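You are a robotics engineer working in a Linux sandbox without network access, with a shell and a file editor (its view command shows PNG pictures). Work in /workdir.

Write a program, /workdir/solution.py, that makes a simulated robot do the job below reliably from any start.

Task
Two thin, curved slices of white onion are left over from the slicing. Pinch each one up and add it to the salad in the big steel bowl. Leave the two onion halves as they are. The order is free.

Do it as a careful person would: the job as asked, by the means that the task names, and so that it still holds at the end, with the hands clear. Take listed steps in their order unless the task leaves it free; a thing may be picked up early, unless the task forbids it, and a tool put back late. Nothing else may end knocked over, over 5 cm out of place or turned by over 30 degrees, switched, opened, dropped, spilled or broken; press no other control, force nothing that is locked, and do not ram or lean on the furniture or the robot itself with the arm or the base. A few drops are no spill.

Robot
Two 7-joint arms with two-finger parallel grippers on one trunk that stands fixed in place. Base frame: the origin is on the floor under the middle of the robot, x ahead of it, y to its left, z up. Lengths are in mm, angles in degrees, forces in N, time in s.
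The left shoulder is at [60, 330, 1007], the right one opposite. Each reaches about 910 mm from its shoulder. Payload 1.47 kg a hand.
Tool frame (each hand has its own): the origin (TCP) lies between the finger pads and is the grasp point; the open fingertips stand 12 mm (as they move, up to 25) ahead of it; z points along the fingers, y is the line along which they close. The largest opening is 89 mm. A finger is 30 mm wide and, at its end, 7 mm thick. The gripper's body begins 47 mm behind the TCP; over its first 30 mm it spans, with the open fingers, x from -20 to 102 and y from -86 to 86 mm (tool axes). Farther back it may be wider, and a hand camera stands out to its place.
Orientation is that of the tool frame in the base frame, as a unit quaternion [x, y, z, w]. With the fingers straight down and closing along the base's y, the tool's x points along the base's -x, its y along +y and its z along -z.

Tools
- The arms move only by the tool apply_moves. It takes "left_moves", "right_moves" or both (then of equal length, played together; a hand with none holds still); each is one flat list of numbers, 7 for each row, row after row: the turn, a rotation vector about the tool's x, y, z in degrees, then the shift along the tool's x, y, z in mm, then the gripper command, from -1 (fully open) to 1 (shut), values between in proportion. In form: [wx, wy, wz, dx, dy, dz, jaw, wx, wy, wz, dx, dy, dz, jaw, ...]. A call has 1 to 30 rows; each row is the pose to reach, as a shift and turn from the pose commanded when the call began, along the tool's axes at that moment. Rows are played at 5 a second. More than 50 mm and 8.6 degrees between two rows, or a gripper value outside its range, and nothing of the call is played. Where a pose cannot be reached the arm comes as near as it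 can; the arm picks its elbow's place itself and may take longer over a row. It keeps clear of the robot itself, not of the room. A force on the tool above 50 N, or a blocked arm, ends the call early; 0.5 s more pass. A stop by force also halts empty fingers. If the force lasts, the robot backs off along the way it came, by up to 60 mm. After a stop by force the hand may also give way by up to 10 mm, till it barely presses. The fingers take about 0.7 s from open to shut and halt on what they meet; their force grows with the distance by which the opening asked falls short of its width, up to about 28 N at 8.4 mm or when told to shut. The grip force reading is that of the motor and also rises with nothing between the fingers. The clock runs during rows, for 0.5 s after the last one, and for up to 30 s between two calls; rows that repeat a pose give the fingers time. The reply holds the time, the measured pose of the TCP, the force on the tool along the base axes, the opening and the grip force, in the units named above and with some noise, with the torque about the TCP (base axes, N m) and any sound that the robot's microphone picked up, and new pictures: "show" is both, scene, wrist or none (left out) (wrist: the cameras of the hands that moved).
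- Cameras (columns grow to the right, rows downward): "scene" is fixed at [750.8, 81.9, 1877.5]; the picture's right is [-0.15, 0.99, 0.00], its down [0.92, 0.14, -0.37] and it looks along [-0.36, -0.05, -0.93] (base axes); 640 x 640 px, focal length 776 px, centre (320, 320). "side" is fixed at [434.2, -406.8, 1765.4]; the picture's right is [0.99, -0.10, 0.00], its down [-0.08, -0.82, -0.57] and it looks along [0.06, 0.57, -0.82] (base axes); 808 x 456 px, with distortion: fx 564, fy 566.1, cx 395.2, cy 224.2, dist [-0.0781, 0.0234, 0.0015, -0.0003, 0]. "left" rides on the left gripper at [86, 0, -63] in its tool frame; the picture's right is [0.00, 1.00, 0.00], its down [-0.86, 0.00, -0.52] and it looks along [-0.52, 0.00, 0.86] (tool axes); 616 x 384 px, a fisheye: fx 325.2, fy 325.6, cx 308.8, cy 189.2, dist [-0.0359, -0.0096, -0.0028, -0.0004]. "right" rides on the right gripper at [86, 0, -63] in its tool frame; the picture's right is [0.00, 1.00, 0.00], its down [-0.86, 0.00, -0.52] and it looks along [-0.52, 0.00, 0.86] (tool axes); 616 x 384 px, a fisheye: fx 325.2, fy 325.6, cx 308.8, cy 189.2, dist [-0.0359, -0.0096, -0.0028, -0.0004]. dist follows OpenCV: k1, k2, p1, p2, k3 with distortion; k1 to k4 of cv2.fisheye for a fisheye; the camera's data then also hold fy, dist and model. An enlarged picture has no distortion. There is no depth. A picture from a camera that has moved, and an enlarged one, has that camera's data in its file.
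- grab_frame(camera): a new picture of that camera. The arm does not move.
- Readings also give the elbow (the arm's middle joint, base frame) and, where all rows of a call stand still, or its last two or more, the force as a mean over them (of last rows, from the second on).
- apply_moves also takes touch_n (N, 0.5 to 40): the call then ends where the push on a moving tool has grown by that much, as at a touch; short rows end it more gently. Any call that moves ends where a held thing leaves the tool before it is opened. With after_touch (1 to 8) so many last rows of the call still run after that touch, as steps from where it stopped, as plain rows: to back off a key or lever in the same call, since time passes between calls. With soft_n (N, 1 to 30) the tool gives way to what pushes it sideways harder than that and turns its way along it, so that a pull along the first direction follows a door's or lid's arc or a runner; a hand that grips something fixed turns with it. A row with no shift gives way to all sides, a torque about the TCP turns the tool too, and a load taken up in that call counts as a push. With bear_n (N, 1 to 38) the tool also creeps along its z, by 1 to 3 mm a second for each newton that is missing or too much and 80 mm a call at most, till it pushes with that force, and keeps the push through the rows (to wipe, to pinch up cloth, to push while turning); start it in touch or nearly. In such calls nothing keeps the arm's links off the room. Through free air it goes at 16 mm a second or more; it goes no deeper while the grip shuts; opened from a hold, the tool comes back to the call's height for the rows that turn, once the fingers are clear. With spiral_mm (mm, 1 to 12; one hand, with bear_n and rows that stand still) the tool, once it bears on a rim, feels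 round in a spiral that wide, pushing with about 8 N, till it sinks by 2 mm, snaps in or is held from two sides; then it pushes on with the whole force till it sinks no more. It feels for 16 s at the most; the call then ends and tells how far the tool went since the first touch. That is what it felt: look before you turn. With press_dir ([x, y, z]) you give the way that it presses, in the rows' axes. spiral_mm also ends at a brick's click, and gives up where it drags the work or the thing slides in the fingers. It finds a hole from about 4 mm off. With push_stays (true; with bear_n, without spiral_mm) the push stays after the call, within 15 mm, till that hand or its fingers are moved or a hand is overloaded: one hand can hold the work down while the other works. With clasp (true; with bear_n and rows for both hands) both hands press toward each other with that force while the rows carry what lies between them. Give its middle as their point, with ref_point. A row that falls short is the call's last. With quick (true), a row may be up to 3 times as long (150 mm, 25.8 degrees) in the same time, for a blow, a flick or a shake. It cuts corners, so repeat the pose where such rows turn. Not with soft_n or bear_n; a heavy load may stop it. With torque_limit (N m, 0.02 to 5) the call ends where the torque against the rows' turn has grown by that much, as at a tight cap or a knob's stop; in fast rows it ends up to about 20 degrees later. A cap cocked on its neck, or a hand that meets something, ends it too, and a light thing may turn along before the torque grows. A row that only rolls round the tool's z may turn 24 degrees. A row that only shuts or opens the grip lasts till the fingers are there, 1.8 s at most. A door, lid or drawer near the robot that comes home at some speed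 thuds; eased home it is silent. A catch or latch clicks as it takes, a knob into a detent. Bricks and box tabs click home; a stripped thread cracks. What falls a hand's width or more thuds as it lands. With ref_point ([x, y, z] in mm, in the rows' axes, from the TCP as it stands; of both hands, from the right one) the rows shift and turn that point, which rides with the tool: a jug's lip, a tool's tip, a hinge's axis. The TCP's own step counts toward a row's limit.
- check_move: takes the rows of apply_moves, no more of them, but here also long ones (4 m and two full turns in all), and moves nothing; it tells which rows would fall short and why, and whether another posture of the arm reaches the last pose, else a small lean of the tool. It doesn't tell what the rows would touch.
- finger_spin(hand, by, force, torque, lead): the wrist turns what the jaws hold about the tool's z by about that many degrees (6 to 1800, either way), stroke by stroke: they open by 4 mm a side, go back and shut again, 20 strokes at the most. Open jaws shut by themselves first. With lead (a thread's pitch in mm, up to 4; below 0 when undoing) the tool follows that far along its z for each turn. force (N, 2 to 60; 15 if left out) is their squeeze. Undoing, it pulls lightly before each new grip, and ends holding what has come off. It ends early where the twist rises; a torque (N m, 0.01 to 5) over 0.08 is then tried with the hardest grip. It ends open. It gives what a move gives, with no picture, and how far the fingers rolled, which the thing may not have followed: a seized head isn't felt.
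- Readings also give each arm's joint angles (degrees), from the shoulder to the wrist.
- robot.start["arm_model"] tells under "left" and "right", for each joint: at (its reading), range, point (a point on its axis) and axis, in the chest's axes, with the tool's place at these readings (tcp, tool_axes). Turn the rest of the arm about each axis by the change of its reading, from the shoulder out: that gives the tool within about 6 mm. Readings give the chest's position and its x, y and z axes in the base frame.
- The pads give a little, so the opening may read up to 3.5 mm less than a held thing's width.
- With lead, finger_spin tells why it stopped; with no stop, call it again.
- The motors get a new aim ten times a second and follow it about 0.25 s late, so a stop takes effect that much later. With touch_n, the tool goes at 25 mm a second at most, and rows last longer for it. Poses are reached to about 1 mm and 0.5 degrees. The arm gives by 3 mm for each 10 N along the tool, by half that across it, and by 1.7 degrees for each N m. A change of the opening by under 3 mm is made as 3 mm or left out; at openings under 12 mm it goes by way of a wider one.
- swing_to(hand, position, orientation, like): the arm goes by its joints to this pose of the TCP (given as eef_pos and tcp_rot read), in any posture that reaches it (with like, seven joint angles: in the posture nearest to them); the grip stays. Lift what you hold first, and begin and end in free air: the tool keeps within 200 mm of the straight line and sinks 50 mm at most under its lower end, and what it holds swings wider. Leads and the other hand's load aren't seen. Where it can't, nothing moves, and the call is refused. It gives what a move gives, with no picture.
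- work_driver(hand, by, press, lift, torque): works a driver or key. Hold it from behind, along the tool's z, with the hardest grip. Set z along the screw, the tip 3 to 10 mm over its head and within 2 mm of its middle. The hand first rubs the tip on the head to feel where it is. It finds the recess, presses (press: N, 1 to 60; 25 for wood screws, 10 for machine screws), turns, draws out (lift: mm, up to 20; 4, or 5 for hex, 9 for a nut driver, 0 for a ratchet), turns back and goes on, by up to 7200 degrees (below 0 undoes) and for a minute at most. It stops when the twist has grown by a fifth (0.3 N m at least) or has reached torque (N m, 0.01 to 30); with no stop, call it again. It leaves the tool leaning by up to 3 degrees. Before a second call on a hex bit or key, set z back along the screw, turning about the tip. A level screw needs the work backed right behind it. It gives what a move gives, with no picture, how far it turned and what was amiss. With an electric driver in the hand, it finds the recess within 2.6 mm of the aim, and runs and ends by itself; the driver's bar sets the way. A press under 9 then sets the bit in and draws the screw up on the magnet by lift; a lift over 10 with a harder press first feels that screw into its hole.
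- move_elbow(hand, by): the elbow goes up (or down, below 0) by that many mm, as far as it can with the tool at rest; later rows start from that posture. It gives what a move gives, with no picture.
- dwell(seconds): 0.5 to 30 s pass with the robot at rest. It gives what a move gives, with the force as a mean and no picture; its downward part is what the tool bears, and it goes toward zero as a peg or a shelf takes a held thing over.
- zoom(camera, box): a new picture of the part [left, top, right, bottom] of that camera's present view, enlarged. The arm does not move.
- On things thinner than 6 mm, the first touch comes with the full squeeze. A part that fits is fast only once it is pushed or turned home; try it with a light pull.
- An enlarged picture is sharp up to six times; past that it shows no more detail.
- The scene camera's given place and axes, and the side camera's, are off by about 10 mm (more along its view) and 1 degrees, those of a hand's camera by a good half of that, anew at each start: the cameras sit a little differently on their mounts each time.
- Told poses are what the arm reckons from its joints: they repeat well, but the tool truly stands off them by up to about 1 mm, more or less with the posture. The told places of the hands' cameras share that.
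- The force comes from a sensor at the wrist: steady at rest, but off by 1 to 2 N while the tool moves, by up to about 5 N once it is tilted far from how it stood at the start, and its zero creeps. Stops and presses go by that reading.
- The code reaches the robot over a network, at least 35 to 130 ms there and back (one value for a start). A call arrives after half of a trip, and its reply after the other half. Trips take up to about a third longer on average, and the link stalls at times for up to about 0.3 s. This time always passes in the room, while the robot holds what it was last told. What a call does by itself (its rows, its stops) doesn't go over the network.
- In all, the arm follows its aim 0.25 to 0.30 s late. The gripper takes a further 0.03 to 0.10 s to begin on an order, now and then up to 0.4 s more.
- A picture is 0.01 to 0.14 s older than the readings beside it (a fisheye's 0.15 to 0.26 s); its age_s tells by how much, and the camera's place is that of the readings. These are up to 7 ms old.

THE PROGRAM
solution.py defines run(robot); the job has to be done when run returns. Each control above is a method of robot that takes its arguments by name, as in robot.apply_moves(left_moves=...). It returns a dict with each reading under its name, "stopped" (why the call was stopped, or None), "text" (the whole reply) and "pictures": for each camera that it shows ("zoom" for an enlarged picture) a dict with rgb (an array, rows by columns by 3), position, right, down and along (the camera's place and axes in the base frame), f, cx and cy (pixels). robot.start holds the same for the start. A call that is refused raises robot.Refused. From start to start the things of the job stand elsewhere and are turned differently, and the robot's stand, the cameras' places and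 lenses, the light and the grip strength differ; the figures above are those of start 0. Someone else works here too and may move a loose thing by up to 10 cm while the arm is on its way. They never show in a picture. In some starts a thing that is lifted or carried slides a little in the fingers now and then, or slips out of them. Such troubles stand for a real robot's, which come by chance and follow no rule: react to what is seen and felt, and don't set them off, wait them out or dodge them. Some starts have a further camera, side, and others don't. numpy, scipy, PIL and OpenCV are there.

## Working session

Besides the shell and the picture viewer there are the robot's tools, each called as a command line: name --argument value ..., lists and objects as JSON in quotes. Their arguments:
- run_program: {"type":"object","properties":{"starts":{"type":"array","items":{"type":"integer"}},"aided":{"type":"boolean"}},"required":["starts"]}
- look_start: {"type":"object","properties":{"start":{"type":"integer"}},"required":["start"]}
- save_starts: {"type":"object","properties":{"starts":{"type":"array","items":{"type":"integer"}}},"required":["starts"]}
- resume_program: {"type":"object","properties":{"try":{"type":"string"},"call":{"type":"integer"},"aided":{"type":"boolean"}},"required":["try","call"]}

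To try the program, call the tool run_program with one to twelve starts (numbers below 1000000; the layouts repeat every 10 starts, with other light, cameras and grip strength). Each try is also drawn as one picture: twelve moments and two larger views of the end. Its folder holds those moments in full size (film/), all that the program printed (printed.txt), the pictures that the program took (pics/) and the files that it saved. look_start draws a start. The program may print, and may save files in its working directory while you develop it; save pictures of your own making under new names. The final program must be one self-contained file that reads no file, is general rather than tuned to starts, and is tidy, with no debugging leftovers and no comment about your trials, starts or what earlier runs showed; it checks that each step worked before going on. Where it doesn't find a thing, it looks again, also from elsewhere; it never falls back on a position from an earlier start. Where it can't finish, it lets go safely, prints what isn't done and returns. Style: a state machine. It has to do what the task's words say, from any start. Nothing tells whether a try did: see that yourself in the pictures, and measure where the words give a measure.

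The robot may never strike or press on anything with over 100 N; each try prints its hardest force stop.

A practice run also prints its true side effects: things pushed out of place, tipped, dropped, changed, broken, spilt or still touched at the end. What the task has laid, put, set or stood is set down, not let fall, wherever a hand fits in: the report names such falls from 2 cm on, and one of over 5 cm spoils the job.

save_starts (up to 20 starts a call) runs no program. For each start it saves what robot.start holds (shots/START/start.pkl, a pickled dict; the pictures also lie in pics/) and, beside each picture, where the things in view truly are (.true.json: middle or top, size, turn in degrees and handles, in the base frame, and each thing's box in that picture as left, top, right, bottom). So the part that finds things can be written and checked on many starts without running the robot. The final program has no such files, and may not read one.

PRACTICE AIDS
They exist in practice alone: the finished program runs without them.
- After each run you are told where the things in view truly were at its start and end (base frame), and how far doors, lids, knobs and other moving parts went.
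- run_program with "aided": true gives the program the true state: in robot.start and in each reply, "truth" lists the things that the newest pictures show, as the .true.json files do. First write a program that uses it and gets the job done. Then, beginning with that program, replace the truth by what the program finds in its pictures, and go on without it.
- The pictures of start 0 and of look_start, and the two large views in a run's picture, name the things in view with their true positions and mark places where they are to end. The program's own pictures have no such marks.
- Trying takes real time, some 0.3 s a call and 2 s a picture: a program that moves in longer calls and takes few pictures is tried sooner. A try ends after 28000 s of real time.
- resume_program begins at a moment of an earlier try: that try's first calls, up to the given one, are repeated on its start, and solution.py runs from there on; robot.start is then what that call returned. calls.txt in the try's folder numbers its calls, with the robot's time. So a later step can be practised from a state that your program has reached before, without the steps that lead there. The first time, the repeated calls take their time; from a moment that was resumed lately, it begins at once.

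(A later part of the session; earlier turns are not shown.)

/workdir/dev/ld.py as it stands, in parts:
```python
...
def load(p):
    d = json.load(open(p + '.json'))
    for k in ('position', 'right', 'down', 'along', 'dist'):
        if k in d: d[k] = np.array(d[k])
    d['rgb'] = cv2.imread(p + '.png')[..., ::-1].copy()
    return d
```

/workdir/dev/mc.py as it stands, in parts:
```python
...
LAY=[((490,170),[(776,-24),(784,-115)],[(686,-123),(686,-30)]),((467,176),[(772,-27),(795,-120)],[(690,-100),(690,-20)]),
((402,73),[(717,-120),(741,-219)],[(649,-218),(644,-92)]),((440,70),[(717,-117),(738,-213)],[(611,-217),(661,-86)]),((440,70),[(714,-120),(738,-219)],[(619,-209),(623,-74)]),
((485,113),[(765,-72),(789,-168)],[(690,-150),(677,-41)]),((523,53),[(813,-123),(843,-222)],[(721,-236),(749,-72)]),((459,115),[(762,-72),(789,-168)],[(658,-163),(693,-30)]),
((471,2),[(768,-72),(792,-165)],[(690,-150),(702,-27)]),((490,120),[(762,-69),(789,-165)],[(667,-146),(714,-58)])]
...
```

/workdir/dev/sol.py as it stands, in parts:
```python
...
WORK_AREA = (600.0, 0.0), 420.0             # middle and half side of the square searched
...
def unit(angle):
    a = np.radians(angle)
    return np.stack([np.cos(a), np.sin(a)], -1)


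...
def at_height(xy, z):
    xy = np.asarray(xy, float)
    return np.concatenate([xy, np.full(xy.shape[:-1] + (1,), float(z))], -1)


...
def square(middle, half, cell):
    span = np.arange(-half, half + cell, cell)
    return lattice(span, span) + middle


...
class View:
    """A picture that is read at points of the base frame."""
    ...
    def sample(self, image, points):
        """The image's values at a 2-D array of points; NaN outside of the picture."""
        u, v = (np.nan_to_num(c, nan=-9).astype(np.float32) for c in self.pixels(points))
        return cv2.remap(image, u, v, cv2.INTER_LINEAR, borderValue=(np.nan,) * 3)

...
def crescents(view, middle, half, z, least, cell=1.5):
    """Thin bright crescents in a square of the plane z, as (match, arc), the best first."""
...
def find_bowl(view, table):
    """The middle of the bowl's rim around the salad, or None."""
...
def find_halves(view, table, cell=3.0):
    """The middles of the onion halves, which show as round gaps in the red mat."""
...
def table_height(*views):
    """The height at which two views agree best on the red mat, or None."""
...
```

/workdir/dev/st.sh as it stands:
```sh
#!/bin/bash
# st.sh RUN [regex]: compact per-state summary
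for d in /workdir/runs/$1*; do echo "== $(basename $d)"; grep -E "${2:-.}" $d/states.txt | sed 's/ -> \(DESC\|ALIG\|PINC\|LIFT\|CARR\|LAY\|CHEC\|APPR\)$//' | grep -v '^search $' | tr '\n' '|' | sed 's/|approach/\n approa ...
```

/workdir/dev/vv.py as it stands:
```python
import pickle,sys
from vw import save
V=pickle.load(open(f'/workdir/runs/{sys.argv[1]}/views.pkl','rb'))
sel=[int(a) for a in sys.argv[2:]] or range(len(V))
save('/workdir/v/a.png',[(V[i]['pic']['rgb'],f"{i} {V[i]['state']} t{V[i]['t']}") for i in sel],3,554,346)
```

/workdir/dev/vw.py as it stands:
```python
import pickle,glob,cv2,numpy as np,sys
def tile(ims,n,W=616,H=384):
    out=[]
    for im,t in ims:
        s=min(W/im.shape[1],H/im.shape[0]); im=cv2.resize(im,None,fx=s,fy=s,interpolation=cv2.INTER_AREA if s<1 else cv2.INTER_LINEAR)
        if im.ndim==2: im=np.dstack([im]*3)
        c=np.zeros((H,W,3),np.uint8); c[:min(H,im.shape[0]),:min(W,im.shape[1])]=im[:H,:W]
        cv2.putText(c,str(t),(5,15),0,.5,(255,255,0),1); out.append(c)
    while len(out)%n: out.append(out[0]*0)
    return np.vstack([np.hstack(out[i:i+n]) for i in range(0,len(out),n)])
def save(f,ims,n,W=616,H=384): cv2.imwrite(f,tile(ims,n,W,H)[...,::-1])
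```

run_program --starts '[140,2751,38162,493,50574,6285,71396,8407,925118,1039,333339,271826]'

```text
start 140: the program ran to its end; ended at 163 s after 137 calls; force stops 0; side effects: none; picture: runs/037_start140/film.png
truly, at the start (base frame, mm): slice of onion middle [686.0, -123.0, 883.0], turned 59.0 degrees; big steel salad bowl middle [490.0, 170.0, 929.0], turned -90.0 degrees; slice of onion middle [686.0, -30.0, 883.0], turned -32.0 degrees; slice of tomato middle [437.0, 92.0, 926.0], turned -90.0 degrees; strip of chilli middle [415.0, 124.0, 918.0], turned -78.0 degrees; slice of tomato middle [415.0, 174.0, 921.0], turned -80.0 degrees; slice of tomato middle [424.0, 175.0, 916.0], turned -90.0 degrees; slice of tomato middle [443.0, 118.0, 914.0], turned -92.0 degrees; pinch of chopped herbs middle [413.0, 160.0, 917.0], turned -88.0 degrees; slice of tomato middle [465.0, 129.0, 917.0], turned -91.0 degrees; slice of tomato middle [445.0, 169.0, 910.0], turned -90.0 degrees; pinch of chopped herbs middle [434.0, 126.0, 903.0], turned -90.0 degrees; pinch of chopped herbs middle [423.0, 206.0, 915.0], turned -91.0 degrees; slice of tomato middle [459.0, 197.0, 919.0], turned -89.0 degrees; pinch of chopped herbs middle [454.0, 149.0, 903.0], turned -90.0 degrees; pinch of chopped herbs middle [458.0, 107.0, 903.0], turned -90.0 degrees
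truly, at the end (base frame, mm): slice of onion middle [471.0, 174.0, 922.0], turned 86.0 degrees; big steel salad bowl middle [490.0, 170.0, 929.0], turned -90.0 degrees; slice of onion middle [514.0, 199.0, 916.0], turned -12.0 degrees; pinch of chopped herbs middle [444.0, 226.0, 910.0], turned -89.0 degrees; slice of tomato middle [480.0, 234.0, 919.0], turned -88.0 degrees; pinch of chopped herbs middle [423.0, 206.0, 915.0], turned -91.0 degrees; slice of tomato middle [415.0, 174.0, 921.0], turned -80.0 degrees; slice of tomato middle [487.0, 242.0, 915.0], turned -88.0 degrees; strip of chilli middle [477.0, 219.0, 916.0], turned -73.0 degrees; slice of tomato middle [456.0, 207.0, 911.0], turned -89.0 degrees; slice of tomato middle [424.0, 175.0, 916.0], turned -90.0 degrees; slice of tomato middle [459.0, 197.0, 919.0], turned -89.0 degrees; pinch of chopped herbs middle [482.0, 237.0, 903.0], turned -90.0 degrees; slice of tomato middle [485.0, 215.0, 910.0], turned -90.0 degrees; strip of chilli middle [486.0, 208.0, 914.0], turned -92.0 degrees; strip of chilli middle [521.0, 238.0, 917.0], turned -85.0 degrees
truly, parts that move: top drawer slides from 0 (shut) to 475 (open) mm: 0 at the start, 0 to 0 on the way, 0 at the end
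Done: both slices are in the salad

start 2751: the program ran to its end; ended at 181 s after 152 calls; force stops 0; side effects: none; picture: runs/037_start2751/film.png
truly, at the start (base frame, mm): slice of onion middle [690.0, -100.0, 883.0], turned -90.0 degrees; big steel salad bowl middle [467.0, 176.0, 929.0], turned 8.0 degrees; slice of onion middle [690.0, -20.0, 883.0], turned -90.0 degrees; slice of tomato middle [405.0, 157.0, 919.0], turned 10.0 degrees; slice of tomato middle [396.0, 163.0, 915.0], turned 10.0 degrees; strip of chilli middle [395.0, 197.0, 917.0], turned 13.0 degrees; strip of chilli middle [420.0, 156.0, 916.0], turned 24.0 degrees; strip of chilli middle [410.0, 189.0, 919.0], turned 17.0 degrees; strip of chilli middle [399.0, 203.0, 916.0], turned 16.0 degrees; slice of tomato middle [444.0, 142.0, 919.0], turned 9.0 degrees; strip of chilli middle [418.0, 198.0, 917.0], turned 1.0 degrees; strip of chilli middle [430.0, 166.0, 914.0], turned 6.0 degrees; pinch of chopped herbs middle [418.0, 122.0, 910.0], turned 9.0 degrees; slice of tomato middle [423.0, 165.0, 910.0], turned 8.0 degrees; slice of tomato middle [405.0, 195.0, 911.0], turned 5.0 degrees; slice of tomato middle [435.0, 137.0, 911.0], turned 9.0 degrees
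truly, at the end (base frame, mm): slice of onion middle [493.0, 163.0, 916.0], turned -55.0 degrees; big steel salad bowl middle [467.0, 176.0, 929.0], turned 8.0 degrees; slice of onion middle [461.0, 179.0, 924.0], turned -64.0 degrees; slice of tomato middle [422.0, 224.0, 912.0], turned 8.0 degrees; strip of chilli middle [399.0, 203.0, 916.0], turned 16.0 degrees; strip of chilli middle [395.0, 197.0, 917.0], turned 13.0 degrees; pinch of chopped herbs middle [416.0, 228.0, 903.0], turned 8.0 degrees; strip of chilli middle [418.0, 198.0, 917.0], turned 1.0 degrees; strip of chilli middle [410.0, 189.0, 919.0], turned 17.0 degrees; slice of tomato middle [405.0, 195.0, 911.0], turned 5.0 degrees; pinch of chopped herbs middle [450.0, 240.0, 903.0], turned 8.0 degrees; slice of tomato middle [469.0, 235.0, 911.0], turned 8.0 degrees; pinch of chopped herbs middle [401.0, 199.0, 903.0], turned 8.0 degrees; strip of chilli middle [436.0, 193.0, 917.0], turned 9.0 degrees; slice of tomato middle [430.0, 191.0, 912.0], turned 8.0 degrees; pinch of chopped herbs middle [439.0, 210.0, 903.0], turned 8.0 degrees
truly, parts that move: top drawer slides from 0 (shut) to 475 (open) mm: 0 at the start, 0 to 0 on the way, 0 at the end
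Done: both slices are in the salad

start 38162: the program ran to its end; ended at 163 s after 141 calls; force stops 0; side effects: none; picture: runs/037_start38162/film.png
truly, at the start (base frame, mm): slice of onion middle [649.0, -218.0, 883.0], turned -64.0 degrees; big steel salad bowl middle [402.0, 73.0, 929.0], turned 180.0 degrees; slice of onion middle [644.0, -92.0, 883.0], turned 38.0 degrees; slice of tomato middle [324.0, 126.0, 926.0], turned -180.0 degrees; slice of tomato middle [361.0, 98.0, 917.0], turned 179.0 degrees; strip of chilli middle [376.0, 42.0, 922.0], turned 180.0 degrees; slice of tomato middle [407.0, 148.0, 921.0], turned -170.0 degrees; slice of tomato middle [418.0, 72.0, 918.0], turned -179.0 degrees; slice of tomato middle [430.0, 103.0, 919.0], turned -179.0 degrees; slice of tomato middle [350.0, 120.0, 914.0], turned 178.0 degrees; strip of chilli middle [356.0, 149.0, 918.0], turned -168.0 degrees; slice of tomato middle [408.0, 139.0, 916.0], turned -180.0 degrees; strip of chilli middle [422.0, 54.0, 917.0], turned -169.0 degrees; strip of chilli middle [368.0, 63.0, 913.0], turned -173.0 degrees; slice of tomato middle [389.0, 44.0, 916.0], turned -180.0 degrees; slice of tomato middle [400.0, 72.0, 911.0], turned 180.0 degrees
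truly, at the end (base frame, mm): slice of onion middle [386.0, 72.0, 924.0], turned -20.0 degrees; big steel salad bowl middle [402.0, 73.0, 929.0], turned 180.0 degrees; slice of onion middle [398.0, 78.0, 920.0], turned 66.0 degrees; strip of chilli middle [356.0, 148.0, 917.0], turned -168.0 degrees; slice of tomato middle [324.0, 126.0, 926.0], turned -180.0 degrees; slice of tomato middle [407.0, 148.0, 921.0], turned -170.0 degrees; pinch of chopped herbs middle [393.0, 149.0, 917.0], turned -178.0 degrees; slice of tomato middle [407.0, 139.0, 916.0], turned -180.0 degrees; slice of tomato middle [350.0, 120.0, 914.0], turned 178.0 degrees; pinch of chopped herbs middle [358.0, 129.0, 903.0], turned 180.0 degrees
Done: both slices are in the salad

start 493: the program ran to its end; ended at 152 s after 133 calls; force stops 0; side effects: none; picture: runs/037_start493/film.png
truly, at the start (base frame, mm): slice of onion middle [611.0, -217.0, 883.0], turned 108.0 degrees; big steel salad bowl middle [440.0, 70.0, 929.0], turned -90.0 degrees; slice of onion middle [661.0, -86.0, 883.0], turned -96.0 degrees; slice of tomato middle [365.0, 74.0, 921.0], turned -80.0 degrees; slice of tomato middle [409.0, 97.0, 919.0], turned -89.0 degrees; slice of tomato middle [374.0, 75.0, 916.0], turned -90.0 degrees; slice of tomato middle [430.0, 134.0, 919.0], turned -88.0 degrees; strip of chilli middle [427.0, 119.0, 916.0], turned -74.0 degrees; slice of tomato middle [441.0, 86.0, 918.0], turned -89.0 degrees; slice of tomato middle [406.0, 107.0, 911.0], turned -89.0 degrees; strip of chilli middle [436.0, 108.0, 914.0], turned -92.0 degrees; slice of tomato middle [437.0, 142.0, 915.0], turned -88.0 degrees; strip of chilli middle [461.0, 124.0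, 919.0], turned -81.0 degrees; pinch of chopped herbs middle [373.0, 106.0, 915.0], turned -91.0 degrees; slice of tomato middle [395.0, 69.0, 910.0], turned -90.0 degrees; strip of chilli middle [459.0, 90.0, 917.0], turned -79.0 degrees
truly, at the end (base frame, mm): slice of onion middle [415.0, 51.0, 918.0], turned 148.0 degrees; big steel salad bowl middle [440.0, 70.0, 929.0], turned -90.0 degrees; slice of onion middle [451.0, 76.0, 923.0], turned -70.0 degrees; slice of tomato middle [430.0, 134.0, 918.0], turned -88.0 degrees; slice of tomato middle [437.0, 142.0, 915.0], turned -88.0 degrees
Done: both slices are in the salad

start 50574: the program ran to its end; ended at 158 s after 140 calls; force stops 0; side effects: none; picture: runs/037_start50574/film.png
truly, at the start (base frame, mm): slice of onion middle [619.0, -209.0, 883.0], turned -110.0 degrees; big steel salad bowl middle [440.0, 70.0, 929.0], turned -90.0 degrees; slice of onion middle [623.0, -74.0, 883.0], turned 112.0 degrees; slice of tomato middle [365.0, 74.0, 921.0], turned -80.0 degrees; slice of tomato middle [409.0, 98.0, 919.0], turned -89.0 degrees; slice of tomato middle [430.0, 134.0, 919.0], turned -88.0 degrees; strip of chilli middle [427.0, 119.0, 916.0], turned -74.0 degrees; slice of tomato middle [374.0, 75.0, 916.0], turned -90.0 degrees; slice of tomato middle [406.0, 107.0, 911.0], turned -89.0 degrees; slice of tomato middle [437.0, 142.0, 915.0], turned -88.0 degrees; strip of chilli middle [436.0, 108.0, 914.0], turned -92.0 degrees; slice of tomato middle [441.0, 86.0, 918.0], turned -89.0 degrees; pinch of chopped herbs middle [373.0, 106.0, 915.0], turned -91.0 degrees; strip of chilli middle [461.0, 124.0, 919.0], turned -81.0 degrees; pinch of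 chopped herbs middle [394.0, 127.0, 910.0], turned -89.0 degrees; slice of tomato middle [395.0, 69.0, 910.0], turned -90.0 degrees
truly, at the end (base frame, mm): slice of onion middle [421.0, 72.0, 926.0], turned -94.0 degrees; big steel salad bowl middle [440.0, 70.0, 929.0], turned -90.0 degrees; slice of onion middle [441.0, 55.0, 920.0], turned 131.0 degrees; slice of tomato middle [430.0, 134.0, 918.0], turned -88.0 degrees; slice of tomato middle [437.0, 142.0, 915.0], turned -88.0 degrees
Done: both slices are in the salad

start 6285: the program crashed; ended at 48 s after 21 calls; force stops 0; side effects: none; picture: runs/037_start6285/film.png
truly, at the start (base frame, mm): slice of onion middle [690.0, -150.0, 883.0], turned -90.0 degrees; big steel salad bowl middle [485.0, 113.0, 929.0], turned 89.0 degrees; slice of onion middle [677.0, -41.0, 883.0], turned 106.0 degrees; strip of chilli middle [454.0, 139.0, 922.0], turned 90.0 degrees; slice of tomato middle [427.0, 124.0, 911.0], turned 89.0 degrees; slice of tomato middle [456.0, 126.0, 916.0], turned 90.0 degrees; pinch of chopped herbs middle [423.0, 145.0, 903.0], turned 89.0 degrees; pinch of chopped herbs middle [419.0, 106.0, 903.0], turned 89.0 degrees; pinch of chopped herbs middle [444.0, 172.0, 903.0], turned 89.0 degrees; slice of tomato middle [430.0, 76.0, 912.0], turned 89.0 degrees; strip of chilli middle [475.0, 147.0, 913.0], turned 97.0 degrees; strip of chilli middle [466.0, 93.0, 917.0], turned 100.0 degrees; strip of chilli middle [464.0, 85.0, 917.0], turned 90.0 degrees; pinch of chopped herbs middle [463.0, 150.0, 903.0], turned 89.0 degrees; slice of tomato middle [484.0, 97.0, 918.0], turned 91.0 degrees; pinch of chopped herbs middle [426.0, 71.0, 903.0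], turned 89.0 degrees
truly, at the end (base frame, mm): slice of onion middle [690.0, -150.0, 883.0], turned -90.0 degrees; big steel salad bowl middle [485.0, 113.0, 929.0], turned 89.0 degrees; slice of onion middle [677.0, -41.0, 883.0], turned 106.0 degrees; slice of tomato middle [560.0, 108.0, 921.0], turned 99.0 degrees; slice of tomato middle [551.0, 107.0, 916.0], turned 90.0 degrees; slice of tomato middle [515.0, 85.0, 919.0], turned 90.0 degrees; strip of chilli middle [561.0, 158.0, 918.0], turned 101.0 degrees; slice of tomato middle [530.0, 113.0, 910.0], turned 90.0 degrees; pinch of chopped herbs middle [562.0, 121.0, 917.0], turned 91.0 degrees; slice of tomato middle [539.0, 190.0, 926.0], turned 90.0 degrees; slice of tomato middle [519.0, 75.0, 911.0], turned 90.0 degrees; slice of tomato middle [511.0, 153.0, 917.0], turned 89.0 degrees; pinch of chopped herbs middle [552.0, 76.0, 915.0], turned 88.0 degrees; strip of chilli middle [498.0, 64.0, 916.0], turned 105.0 degrees; slice of tomato middle [484.0, 97.0, 918.0], turned 91.0 degrees; slice of tomato middle [494.0, 49.0, 919.0], turned 91.0 degrees
Traceback (most recent call last):
  File "solution.py", line 1034, in run
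    try: Job(robot).run()
         ~~~~~~~~~~~~~~^^
  File "solution.py", line 659, in run
    state = getattr(self, state.name.lower())()
  File "solution.py", line 1019, in g
    if name == 'survey' and out: msg = f'table {self.table:.1f} bowl {self.bowl} halves {self.halves} seen {[(o.middle, int(o.heading)) for o in self.waiting]}'.replace('array', '')
                                               ^^^^^^^^^^^^^^^^
TypeError: unsupported format string passed to NoneType.__format__

start 71396: the program ran to its end; ended at 234 s after 181 calls; force stops 0; side effects: none; picture: runs/037_start71396/film.png
truly, at the start (base frame, mm): slice of onion middle [721.0, -236.0, 883.0], turned 171.0 degrees; big steel salad bowl middle [523.0, 53.0, 929.0], turned 87.0 degrees; slice of onion middle [749.0, -72.0, 883.0], turned -107.0 degrees; slice of tomato middle [465.0, 67.0, 911.0], turned 87.0 degrees; slice of tomato middle [467.0, 19.0, 912.0], turned 87.0 degrees; strip of chilli middle [493.0, 81.0, 922.0], turned 87.0 degrees; pinch of chopped herbs middle [457.0, 49.0, 903.0], turned 87.0 degrees; pinch of chopped herbs middle [462.0, 88.0, 903.0], turned 87.0 degrees; slice of tomato middle [495.0, 67.0, 916.0], turned 87.0 degrees; strip of chilli middle [483.0, -8.0, 916.0], turned 95.0 degrees; strip of chilli middle [488.0, -14.0, 918.0], turned 91.0 degrees; strip of chilli middle [492.0, 9.0, 917.0], turned 79.0 degrees; pinch of chopped herbs middle [462.0, 14.0, 903.0], turned 87.0 degrees; strip of chilli middle [500.0, 26.0, 917.0], turned 87.0 degrees; strip of chilli middle [503.0, 34.0, 917.0], turned 98.0 degrees; strip of chilli middle [499.0, 0.0, 919.0], turned 96.0 degrees
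truly, at the end (base frame, mm): slice of onion middle [523.0, 61.0, 918.0], turned 156.0 degrees; big steel salad bowl middle [523.0, 53.0, 929.0], turned 87.0 degrees; slice of onion middle [529.0, 26.0, 923.0], turned -102.0 degrees
truly, parts that move: top drawer slides from 0 (shut) to 475 (open) mm: 0 at the start, 0 to 0 on the way, 0 at the end
Done: both slices are in the salad

start 8407: the program ran to its end; ended at 193 s after 166 calls; force stops 0; side effects: none; picture: runs/037_start8407/film.png
truly, at the start (base frame, mm): slice of onion middle [658.0, -163.0, 883.0], turned 61.0 degrees; big steel salad bowl middle [459.0, 115.0, 929.0], turned -86.0 degrees; slice of onion middle [693.0, -30.0, 883.0], turned 46.0 degrees; slice of tomato middle [384.0, 114.0, 921.0], turned -76.0 degrees; slice of tomato middle [392.0, 115.0, 916.0], turned -86.0 degrees; slice of tomato middle [427.0, 140.0, 919.0], turned -85.0 degrees; slice of tomato middle [412.0, 33.0, 926.0], turned -86.0 degrees; strip of chilli middle [387.0, 63.0, 918.0], turned -74.0 degrees; slice of tomato middle [414.0, 111.0, 910.0], turned -86.0 degrees; slice of tomato middle [437.0, 73.0, 917.0], turned -87.0 degrees; strip of chilli middle [442.0, 163.0, 916.0], turned -70.0 degrees; pinch of chopped herbs middle [383.0, 100.0, 917.0], turned -84.0 degrees; slice of tomato middle [459.0, 131.0, 918.0], turned -85.0 degrees; slice of tomato middle [422.0, 150.0, 911.0], turned -85.0 degrees; slice of tomato middle [444.0, 178.0, 919.0], turned -84.0 degrees; pinch of chopped herbs middle [389.0, 146.0, 915.0], turned -87.0 degrees
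truly, at the end (base frame, mm): slice of onion middle [416.0, 137.0, 926.0], turned 86.0 degrees; big steel salad bowl middle [459.0, 115.0, 929.0], turned -86.0 degrees; slice of onion middle [442.0, 125.0, 923.0], turned 61.0 degrees; slice of tomato middle [444.0, 178.0, 918.0], turned -84.0 degrees; slice of tomato middle [451.0, 187.0, 915.0], turned -84.0 degrees; pinch of chopped herbs middle [409.0, 168.0, 910.0], turned -85.0 degrees; strip of chilli middle [442.0, 163.0, 916.0], turned -69.0 degrees; pinch of chopped herbs middle [389.0, 146.0, 915.0], turned -87.0 degrees; strip of chilli middle [485.0, 185.0, 917.0], turned -81.0 degrees; slice of tomato middle [422.0, 150.0, 911.0], turned -85.0 degrees; slice of tomato middle [427.0, 140.0, 919.0], turned -85.0 degrees; strip of chilli middle [476.0, 171.0, 919.0], turned -77.0 degrees; slice of tomato middle [451.0, 159.0, 910.0], turned -86.0 degrees; strip of chilli middle [491.0, 181.0, 916.0], turned -78.0 degrees; slice of tomato middle [384.0, 114.0, 921.0], turned -76.0 degrees; strip of chilli middle [452.0, 153.0, 914.0], turned -88.0 degrees
truly, parts that move: top drawer slides from 0 (shut) to 475 (open) mm: 0 at the start, 0 to 0 on the way, 0 at the end
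Done: both slices are in the salad

start 925118: the program ran to its end; ended at 194 s after 168 calls; force stops 0; side effects: none; picture: runs/037_start925118/film.png
truly, at the start (base frame, mm): slice of onion middle [690.0, -150.0, 883.0], turned -90.0 degrees; big steel salad bowl middle [471.0, 2.0, 929.0], turned -171.0 degrees; slice of onion middle [702.0, -27.0, 883.0], turned 71.0 degrees; slice of tomato middle [385.0, 42.0, 926.0], turned -171.0 degrees; strip of chilli middle [413.0, 69.0, 918.0], turned -159.0 degrees; slice of tomato middle [412.0, 40.0, 914.0], turned -173.0 degrees; slice of tomato middle [427.0, 20.0, 917.0], turned -172.0 degrees; slice of tomato middle [463.0, 77.0, 921.0], turned -161.0 degrees; pinch of chopped herbs middle [419.0, 50.0, 903.0], turned -171.0 degrees; pinch of chopped herbs middle [403.0, 24.0, 903.0], turned -171.0 degrees; slice of tomato middle [466.0, 68.0, 916.0], turned -170.0 degrees; strip of chilli middle [394.0, -19.0, 909.0], turned -154.0 degrees; pinch of chopped herbs middle [449.0, 76.0, 917.0], turned -169.0 degrees; slice of tomato middle [463.0, 47.0, 910.0], turned -170.0 degrees; pinch of chopped herbs middle [407.0, -14.0, 903.0], turned -171.0 degrees; strip of chilli middle [439.0, -13.0, 913.0], turned -164.0 degrees
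truly, at the end (base frame, mm): slice of onion middle [500.0, 9.0, 925.0], turned -65.0 degrees; big steel salad bowl middle [471.0, 2.0, 929.0], turned -171.0 degrees; slice of onion middle [454.0, 12.0, 917.0], turned 83.0 degrees
truly, parts that move: top drawer slides from 0 (shut) to 475 (open) mm: 0 at the start, 0 to 0 on the way, 0 at the end
Done: both slices are in the salad

start 1039: the program ran to its end; ended at 157 s after 142 calls; force stops 0; side effects: none; picture: runs/037_start1039/film.png
truly, at the start (base frame, mm): slice of onion middle [667.0, -146.0, 883.0], turned 58.0 degrees; big steel salad bowl middle [490.0, 120.0, 929.0], turned -90.0 degrees; slice of onion middle [714.0, -58.0, 883.0], turned -93.0 degrees; slice of tomato middle [437.0, 42.0, 926.0], turned -90.0 degrees; slice of tomato middle [415.0, 124.0, 921.0], turned -80.0 degrees; strip of chilli middle [415.0, 74.0, 918.0], turned -78.0 degrees; slice of tomato middle [424.0, 125.0, 916.0], turned -90.0 degrees; crumb of minced pork middle [419.0, 97.0, 910.0], turned -89.0 degrees; pinch of chopped herbs middle [413.0, 110.0, 917.0], turned -88.0 degrees; slice of tomato middle [443.0, 68.0, 914.0], turned -92.0 degrees; slice of tomato middle [465.0, 79.0, 917.0], turned -91.0 degrees; slice of tomato middle [445.0, 119.0, 910.0], turned -90.0 degrees; pinch of chopped herbs middle [423.0, 156.0, 915.0], turned -91.0 degrees; pinch of chopped herbs middle [434.0, 76.0, 903.0], turned -90.0 degrees; slice of tomato middle [459.0, 147.0, 919.0], turned -89.0 degrees; crumb of minced pork middle [482.0, 46.0, 910.0], turned -90.0 degrees
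truly, at the end (base frame, mm): slice of onion middle [478.0, 124.0, 922.0], turned 81.0 degrees; big steel salad bowl middle [490.0, 120.0, 929.0], turned -90.0 degrees; slice of onion middle [471.0, 111.0, 920.0], turned -64.0 degrees; slice of tomato middle [480.0, 184.0, 918.0], turned -88.0 degrees; pinch of chopped herbs middle [444.0, 176.0, 910.0], turned -89.0 degrees; slice of tomato middle [487.0, 192.0, 915.0], turned -88.0 degrees; pinch of chopped herbs middle [423.0, 156.0, 915.0], turned -91.0 degrees; strip of chilli middle [477.0, 169.0, 916.0], turned -73.0 degrees; slice of tomato middle [415.0, 124.0, 921.0], turned -80.0 degrees; slice of tomato middle [456.0, 157.0, 911.0], turned -89.0 degrees; pinch of chopped herbs middle [482.0, 187.0, 903.0], turned -90.0 degrees; slice of tomato middle [460.0, 147.0, 919.0], turned -89.0 degrees
truly, parts that move: top drawer slides from 0 (shut) to 475 (open) mm: 0 at the start, 0 to 0 on the way, 0 at the end
Done: both slices are in the salad

start 333339: the program ran to its end; ended at 199 s after 178 calls; force stops 0; side effects: none; picture: runs/037_start333339/film.png
truly, at the start (base frame, mm): slice of onion middle [667.0, -146.0, 883.0], turned 58.0 degrees; big steel salad bowl middle [490.0, 120.0, 929.0], turned -90.0 degrees; slice of onion middle [714.0, -58.0, 883.0], turned -93.0 degrees; slice of tomato middle [415.0, 124.0, 921.0], turned -80.0 degrees; slice of tomato middle [424.0, 125.0, 916.0], turned -90.0 degrees; strip of chilli middle [415.0, 74.0, 918.0], turned -78.0 degrees; slice of tomato middle [459.0, 147.0, 919.0], turned -89.0 degrees; pinch of chopped herbs middle [413.0, 110.0, 917.0], turned -88.0 degrees; pinch of chopped herbs middle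 [423.0, 156.0, 915.0], turned -91.0 degrees; slice of tomato middle [437.0, 42.0, 926.0], turned -90.0 degrees; slice of tomato middle [445.0, 119.0, 910.0], turned -90.0 degrees; slice of tomato middle [456.0, 157.0, 911.0], turned -89.0 degrees; strip of chilli middle [477.0, 169.0, 916.0], turned -74.0 degrees; slice of tomato middle [443.0, 68.0, 914.0], turned -92.0 degrees; slice of tomato middle [465.0, 79.0, 917.0], turned -91.0 degrees; slice of tomato middle [480.0, 184.0, 919.0], turned -88.0 degrees
truly, at the end (base frame, mm): slice of onion middle [506.0, 111.0, 924.0], turned 80.0 degrees; big steel salad bowl middle [490.0, 120.0, 929.0], turned -90.0 degrees; slice of onion middle [500.0, 115.0, 922.0], turned -62.0 degrees; slice of tomato middle [480.0, 184.0, 918.0], turned -88.0 degrees; pinch of chopped herbs middle [444.0, 176.0, 910.0], turned -89.0 degrees; slice of tomato middle [487.0, 192.0, 915.0], turned -88.0 degrees; pinch of chopped herbs middle [423.0, 156.0, 915.0], turned -91.0 degrees; strip of chilli middle [477.0, 169.0, 916.0], turned -73.0 degrees; slice of tomato middle [415.0, 124.0, 921.0], turned -80.0 degrees; slice of tomato middle [456.0, 157.0, 911.0], turned -89.0 degrees; pinch of chopped herbs middle [482.0, 187.0, 903.0], turned -90.0 degrees; slice of tomato middle [460.0, 148.0, 919.0], turned -89.0 degrees
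truly, parts that move: top drawer slides from 0 (shut) to 475 (open) mm: 0 at the start, 0 to 0 on the way, 0 at the end
Done: both slices are in the salad

start 271826: the program ran to its end; ended at 401 s after 254 calls; force stops 0; side effects: none; picture: runs/037_start271826/film.png
truly, at the start (base frame, mm): slice of onion middle [721.0, -236.0, 883.0], turned 171.0 degrees; big steel salad bowl middle [523.0, 53.0, 929.0], turned 87.0 degrees; slice of onion middle [749.0, -72.0, 883.0], turned -107.0 degrees; strip of chilli middle [493.0, 81.0, 922.0], turned 87.0 degrees; slice of tomato middle [465.0, 67.0, 911.0], turned 87.0 degrees; pinch of chopped herbs middle [462.0, 88.0, 903.0], turned 87.0 degrees; slice of tomato middle [495.0, 67.0, 916.0], turned 87.0 degrees; crumb of minced pork middle [505.0, 117.0, 911.0], turned 87.0 degrees; pinch of chopped herbs middle [485.0, 114.0, 903.0], turned 87.0 degrees; pinch of chopped herbs middle [457.0, 49.0, 903.0], turned 87.0 degrees; strip of chilli middle [515.0, 88.0, 913.0], turned 94.0 degrees; strip of chilli middle [519.0, 132.0, 909.0], turned 104.0 degrees; pinch of chopped herbs middle [483.0, 69.0, 903.0], turned 87.0 degrees; slice of tomato middle [467.0, 19.0, 912.0], turned 87.0 degrees; strip of chilli middle [503.0, 34.0, 917.0], turned 98.0 degrees; pinch of chopped herbs middle [503.0, 91.0, 903.0], turned 87.0 degrees
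truly, at the end (base frame, mm): slice of onion middle [513.0, 47.0, 924.0], turned 156.0 degrees; big steel salad bowl middle [523.0, 53.0, 929.0], turned 87.0 degrees; slice of onion middle [527.0, 73.0, 923.0], turned -164.0 degrees
truly, parts that move: top drawer slides from 0 (shut) to 475 (open) mm: 0 at the start, 0 to 0 on the way, 0 at the end
Done: both slices are in the salad
```

```bash
cd /workdir/dev; python3 vv.py 037_start6285; cut -c1-170 ../runs/037_start271826/states.txt; ./st.sh 037 'align|pinch|lift|None' | cut -c1-300
```

```text
survey table 884.7 bowl [518.  53.] halves [([ 819., -120.]), ([ 843., -216.])] seen [(([737.2, -61.7]), 134), (([ 724.8, -222.7]), 51)] -> APPR
approach right [742.1 -67.9] h137 tw113 pitch -0 roll -22.0 w4 [-40.3 -40.3] -> DESC
descend  table 880.9 -> DRAW
draw  -> RECO
recover  -> SURV
survey table 880.9 bowl [522.  54.] halves [([ 822., -120.]), ([ 846., -219.]), ([ 738., -135.])] seen [(([707.1, -88.8]), 109), (([ 727.6, -225.5]), 51)] -> APPR
approach right [708.8 -91.5] h111 tw190 pitch -14 roll 0.0 w4 [-49.4 -28.5] -> DESC
descend  table 881.7 -> DRAW
draw  -> RECO
recover  -> SURV
survey table 881.7 bowl [520.  54.] halves [([ 822., -120.]), ([ 846., -219.])] seen [(([ 728.8, -225.4]), 51)] -> APPR
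approach right [ 729.4 -228.1] h50 tw312 pitch 0 roll 0.0 w30  -> DESC
descend (0.1 1.2 1) table 882.2 -> ALIG
align (-1.7 0.1 2) (-0.7 -0.2 0) -> PINC
pinch 12.2:11.9/0.4 11.2:11.9/1.6 h0.8 max 2.2 -> LIFT
lift g1.8 -> CARR
carry  -> LAY
lay bowl [520.  54.] at [519.9  53.4] tips 924 g1.7 touch False -> CHEC
check 1 -> APPR
approach right [ 729.4 -228.1] h50 tw312 pitch 0 roll 0.0 w30  -> SURV
survey table 882.2 bowl [520.  54.] halves [([ 813., -117.]), ([ 840., -222.])] seen [(([ 688.3, -106. ]), 48)] -> APPR
approach right [ 689.1 -109.2] h49 tw120 pitch 0 roll 0.0 w30  -> DESC
descend (-2.6 -0.3 -1) table 882.0 -> ALIG
align (-2.5 0.4 -1) (1.9 -0.6 2) (-0.6 0.0 -0) -> PINC
pinch 10.5:10.9/0.7 10.4:10.9/0.3 10.1:10.5/2.1 h0.9 max 2.6 -> LIFT
lift g2.0 -> CARR
carry  -> LAY
lay bowl [520.  54.] at [535.1  80.8] tips 922 g2.0 touch False -> CHEC
check 2 -> FINI
finish  -> None
== 037_start1039
align (-2.3 0.2 2) (0.8 -0.4 -1)|pinch 10.8:11.2/0.9 h1.2 max 1.4|lift g0.9|align (-0.8 0.8 -0)|pinch 10.8:11.2/0.9 h1.1 max 1.1|lift g1.0|finish  -> None|
== 037_start140
align (0.9 -0.5 0)|pinch 10.8:11.2/1.1 h1.2 max 1.4|lift g0.7|align (-2.9 -1.1 3) (1.1 0.9 -1) (-0.5 -0.0 0)|pinch 11.8:12.2/1.3 h1.1 max 1.6|lift g1.4|finish  -> None|
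== 037_start271826
align (-1.7 0.1 2) (-0.7 -0.2 0)|pinch 12.2:11.9/0.4 11.2:11.9/1.6 h0.8 max 2.2|lift g1.8|align (-2.5 0.4 -1) (1.9 -0.6 2) (-0.6 0.0 -0)|pinch 10.5:10.9/0.7 10.4:10.9/0.3 10.1:10.5/2.1 h0.9 max 2.6|lift g2.0|finish  -> None|
== 037_start2751
align (1.9 -0.2 2) (-1.3 -0.1 -3) (0.6 -0.3 3)|pinch 11.3:11.2/1.1 h1.2 max 1.7|lift g0.9|align (-2.2 0.0 -2) (0.5 0.7 0)|pinch 12.1:12.0/0.5 11.7:12.4/0.3 11.6:12.0/1.4 h1.1 max 2.1|lift g1.5|finish  -> None|
== 037_start333339
align (-2.9 0.8 -1) (0.5 -0.3 1)|pinch 10.9:10.6/1.0 h1.3 max 1.4|lift g0.6|align (-1.6 0.4 1) (-2.1 0.5 2) (2.1 -0.8 -3) (-1.4 0.7 3)|pinch 10.9:11.0/1.6 h1.2 max 1.9|lift g1.5|finish  -> None|
== 037_start38162
align (-0.8 0.4 1)|pinch 11.2:11.1/1.0 h0.8 max 1.5|lift g0.8|align (-0.1 0.2 0)|pinch 12.0:11.9/0.7 11.6:11.9/1.4 h0.7 max 2.0|lift g1.5|finish  -> None|
== 037_start493
align (-0.1 0.4 -1)|pinch 10.8:11.2/1.0 h1.2 max 1.1|lift g1.0|align (-1.1 0.3 1)|pinch 11.5:11.9/1.7 h1.2 max 1.9|lift g1.1|finish  -> None|
== 037_start50574
align (0.8 1.0 -0) (-0.2 0.5 1)|pinch 10.8:11.2/1.2 h0.6 max 1.3|lift g1.2|align (-1.3 0.4 -1) (0.7 0.1 0)|pinch 11.6:12.0/1.4 h1.4 max 1.6|lift g1.1|finish  -> None|
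== 037_start6285

== 037_start71396
align (1.9 0.2 1) (-0.0 -0.5 1)|pinch 12.2:12.0/0.6 11.7:12.4/0.2 11.6:12.0/1.5 h0.9 max 2.0|lift g1.5|align (-2.1 -0.4 -1) (0.1 -0.3 -1)|pinch 10.6:11.3/1.4 h1.2 max 1.8|lift g1.4|finish  -> None|
== 037_start8407
align (1.1 0.1 1)|pinch 11.3:11.3/0.3 10.5:10.8/1.6 h1.4 max 1.9|lift g1.2|align (-3.2 -0.9 2) (0.5 0.4 0)|pinch 11.3:11.3/0.6 10.6:10.8/1.4 h1.4 max 1.7|lift g1.6|finish  -> None|
== 037_start925118
align (3.0 -0.7 -1) (-0.1 0.1 1)|pinch 10.2:10.4/1.1 h0.8 max 1.6|lift g1.0|align (-1.1 -0.6 -2) (-0.3 0.2 -1)|pinch 12.0:12.0/0.6 11.7:12.0/1.9 h1.4 max 2.3|lift g1.6|finish  -> None|
```

View /workdir/v/a.png

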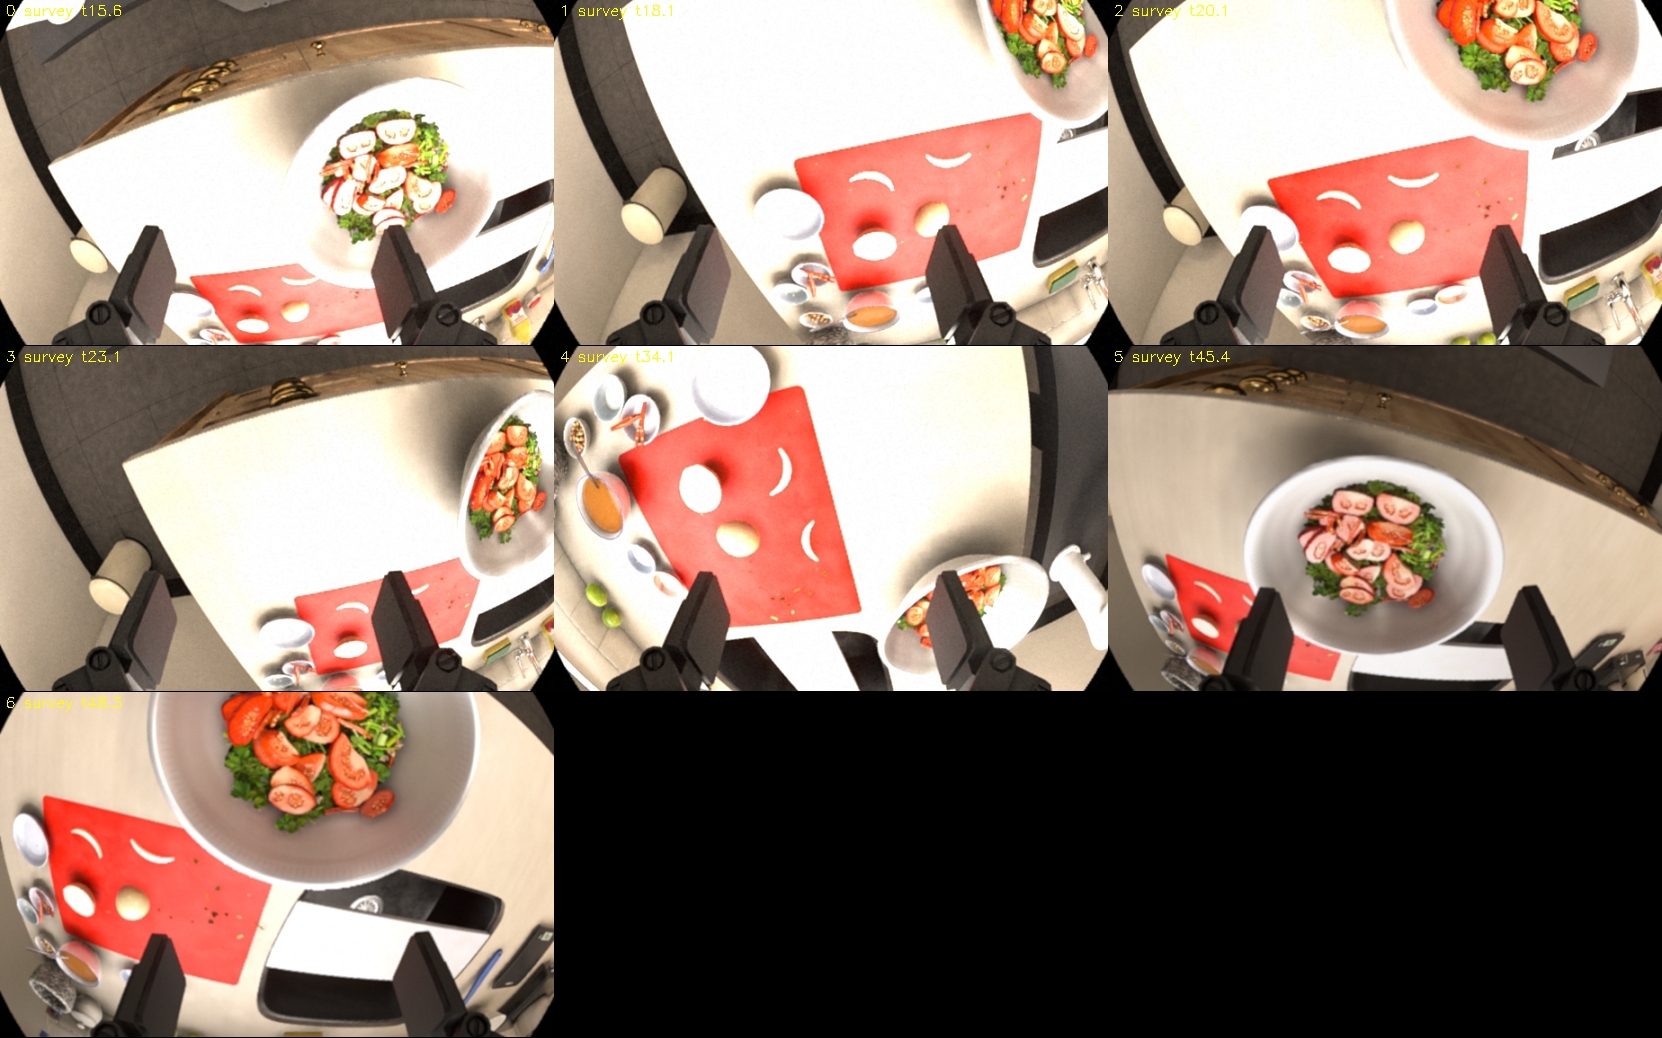

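```bash
cd /workdir/dev; cat > expo.py <<'E'
import pickle,glob,sys,re
from sol import *
from mc import LAY
def surveys(minrun=25):
    seen=set()
    for d in sorted(glob.glob('/workdir/runs/0[2-9]*/views.pkl'),reverse=True):
        name=d.split('/')[3]; run=int(name[:3]); st=int(name.split('start')[1])
        if run<minrun or st in seen or run in (28,29,30,31): continue
        V=pickle.load(open(d,'rb'))
        if len([v for v in V[:3] if v['state']=='survey'])<3: continue
        seen.add(st); yield name,st,V
if __name__=='__main__':
    rows=[]
    for name,st,V in surveys():
        view=View(V[1]['pic'],V[2]['off']); b,hs,ss=LAY[st%10]
        m=(np.mean(ss,0)+np.mean(hs,0))/2
        mat=np.nanmedian(view.sample(view.smooth,at_height(square(np.mean(ss,0),25,2),881)).reshape(-1,3),0)
        cnt=np.nanmedian(view.sample(view.smooth,at_height(square((540,-200),25,2),881)).reshape(-1,3),0)
        rows.append((cnt.mean()+mat[1],name,mat.astype(int),cnt.astype(int)))
    rows.sort(key=lambda r:r[0])
    for r in rows[:6]+rows[len(rows)//2-1:len(rows)//2+1]+rows[-10:]: print(*r[1:])
    print(len(rows))
E
python3 expo.py; python3 - <<'E'
import sys; sys.path.insert(0,'/workdir/dev')
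import pickle
from sol import *
from vw import save
V=pickle.load(open('/workdir/runs/037_start6285/views.pkl','rb'))
ims=[]
for i in (0,1,2):
    v=View(V[i]['pic'],V[2]['off'])
    ims.append(((np.dstack([v.red,v.green,np.isnan(v.brightness)])*255).astype(np.uint8),str(i)))
save('/workdir/v/a.png',ims,3,554,346)
vs=[View(v['pic'],v['off']) for v in V]
print([table_height(vs[1],v) for v in vs[2:]], table_height(vs[5],vs[6]))
print([find_bowl(v,882) for v in vs]); print([find_halves(v,882) for v in vs[:3]])
for v in vs: print([(round(m,2),np.round(a[:2]+42*unit(a[2]))) for m,a in crescents(v,*WORK_AREA,886,.55)][:4])
E
```

```text
037_start925118 [182  34  25] [113 101  83]
037_start2751 [182  33  24] [122 109  92]
032_start18 [225  39  24] [140 120  94]
033_start912349 [201  42  32] [153 140 121]
027_start54 [196  42  33] [157 143 120]
037_start493 [200  40  31] [163 151 131]
037_start71396 [235  87  81] [183 178 163]
027_start62 [244  62  58] [202 203 197]
036_start1 [246 100 102] [193 206 203]
033_start1066 [254 104  95] [220 200 177]
037_start1039 [254  98  89] [226 209 185]
033_start20417 [244  94  82] [233 216 183]
025_start48 [254 111  93] [231 199 159]
027_start63 [254  85  74] [239 226 200]
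025_start46 [254  99  90] [228 211 186]
025_start39 [254 111 107] [233 220 201]
037_start271826 [254 129 112] [248 227 189]
037_start6285 [254 149 134] [254 254 254]
49
[None, None, None, None, None] None
[None, None, None, array([481., 110.]), None, array([487., 119.]), array([484., 120.])]
[[array([759., -81.]), array([ 807., -186.])], [array([765., -72.]), array([ 795., -177.]), array([831.,  42.]), array([ 852., -117.]), array([ 915., -156.])], [array([768., -72.]), array([789.,  -9.]), array([ 792., -168.]), array([ 909., -147.])]]
[(np.float32(0.65), array([687., -46.])), (np.float32(0.58), array([ 680., -146.]))]
[(np.float32(0.8), array([687., -46.])), (np.float32(0.76), array([ 680., -147.])), (np.float32(0.56), array([ 988., -303.]))]
[(np.float32(0.82), array([686., -44.])), (np.float32(0.72), array([ 680., -138.]))]
[(np.float32(0.69), array([ 680., -141.])), (np.float32(0.56), array([692.,  93.]))]
[(np.float32(0.84), array([688., -45.])), (np.float32(0.84), array([ 684., -140.]))]
[(np.float32(0.65), array([ 680., -138.])), (np.float32(0.57), array([ 852., -315.]))]
[(np.float32(0.78), array([687., -44.])), (np.float32(0.71), array([ 682., -138.])), (np.float32(0.57), array([ 992., -363.])), (np.float32(0.56), array([680.,  96.]))]
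```

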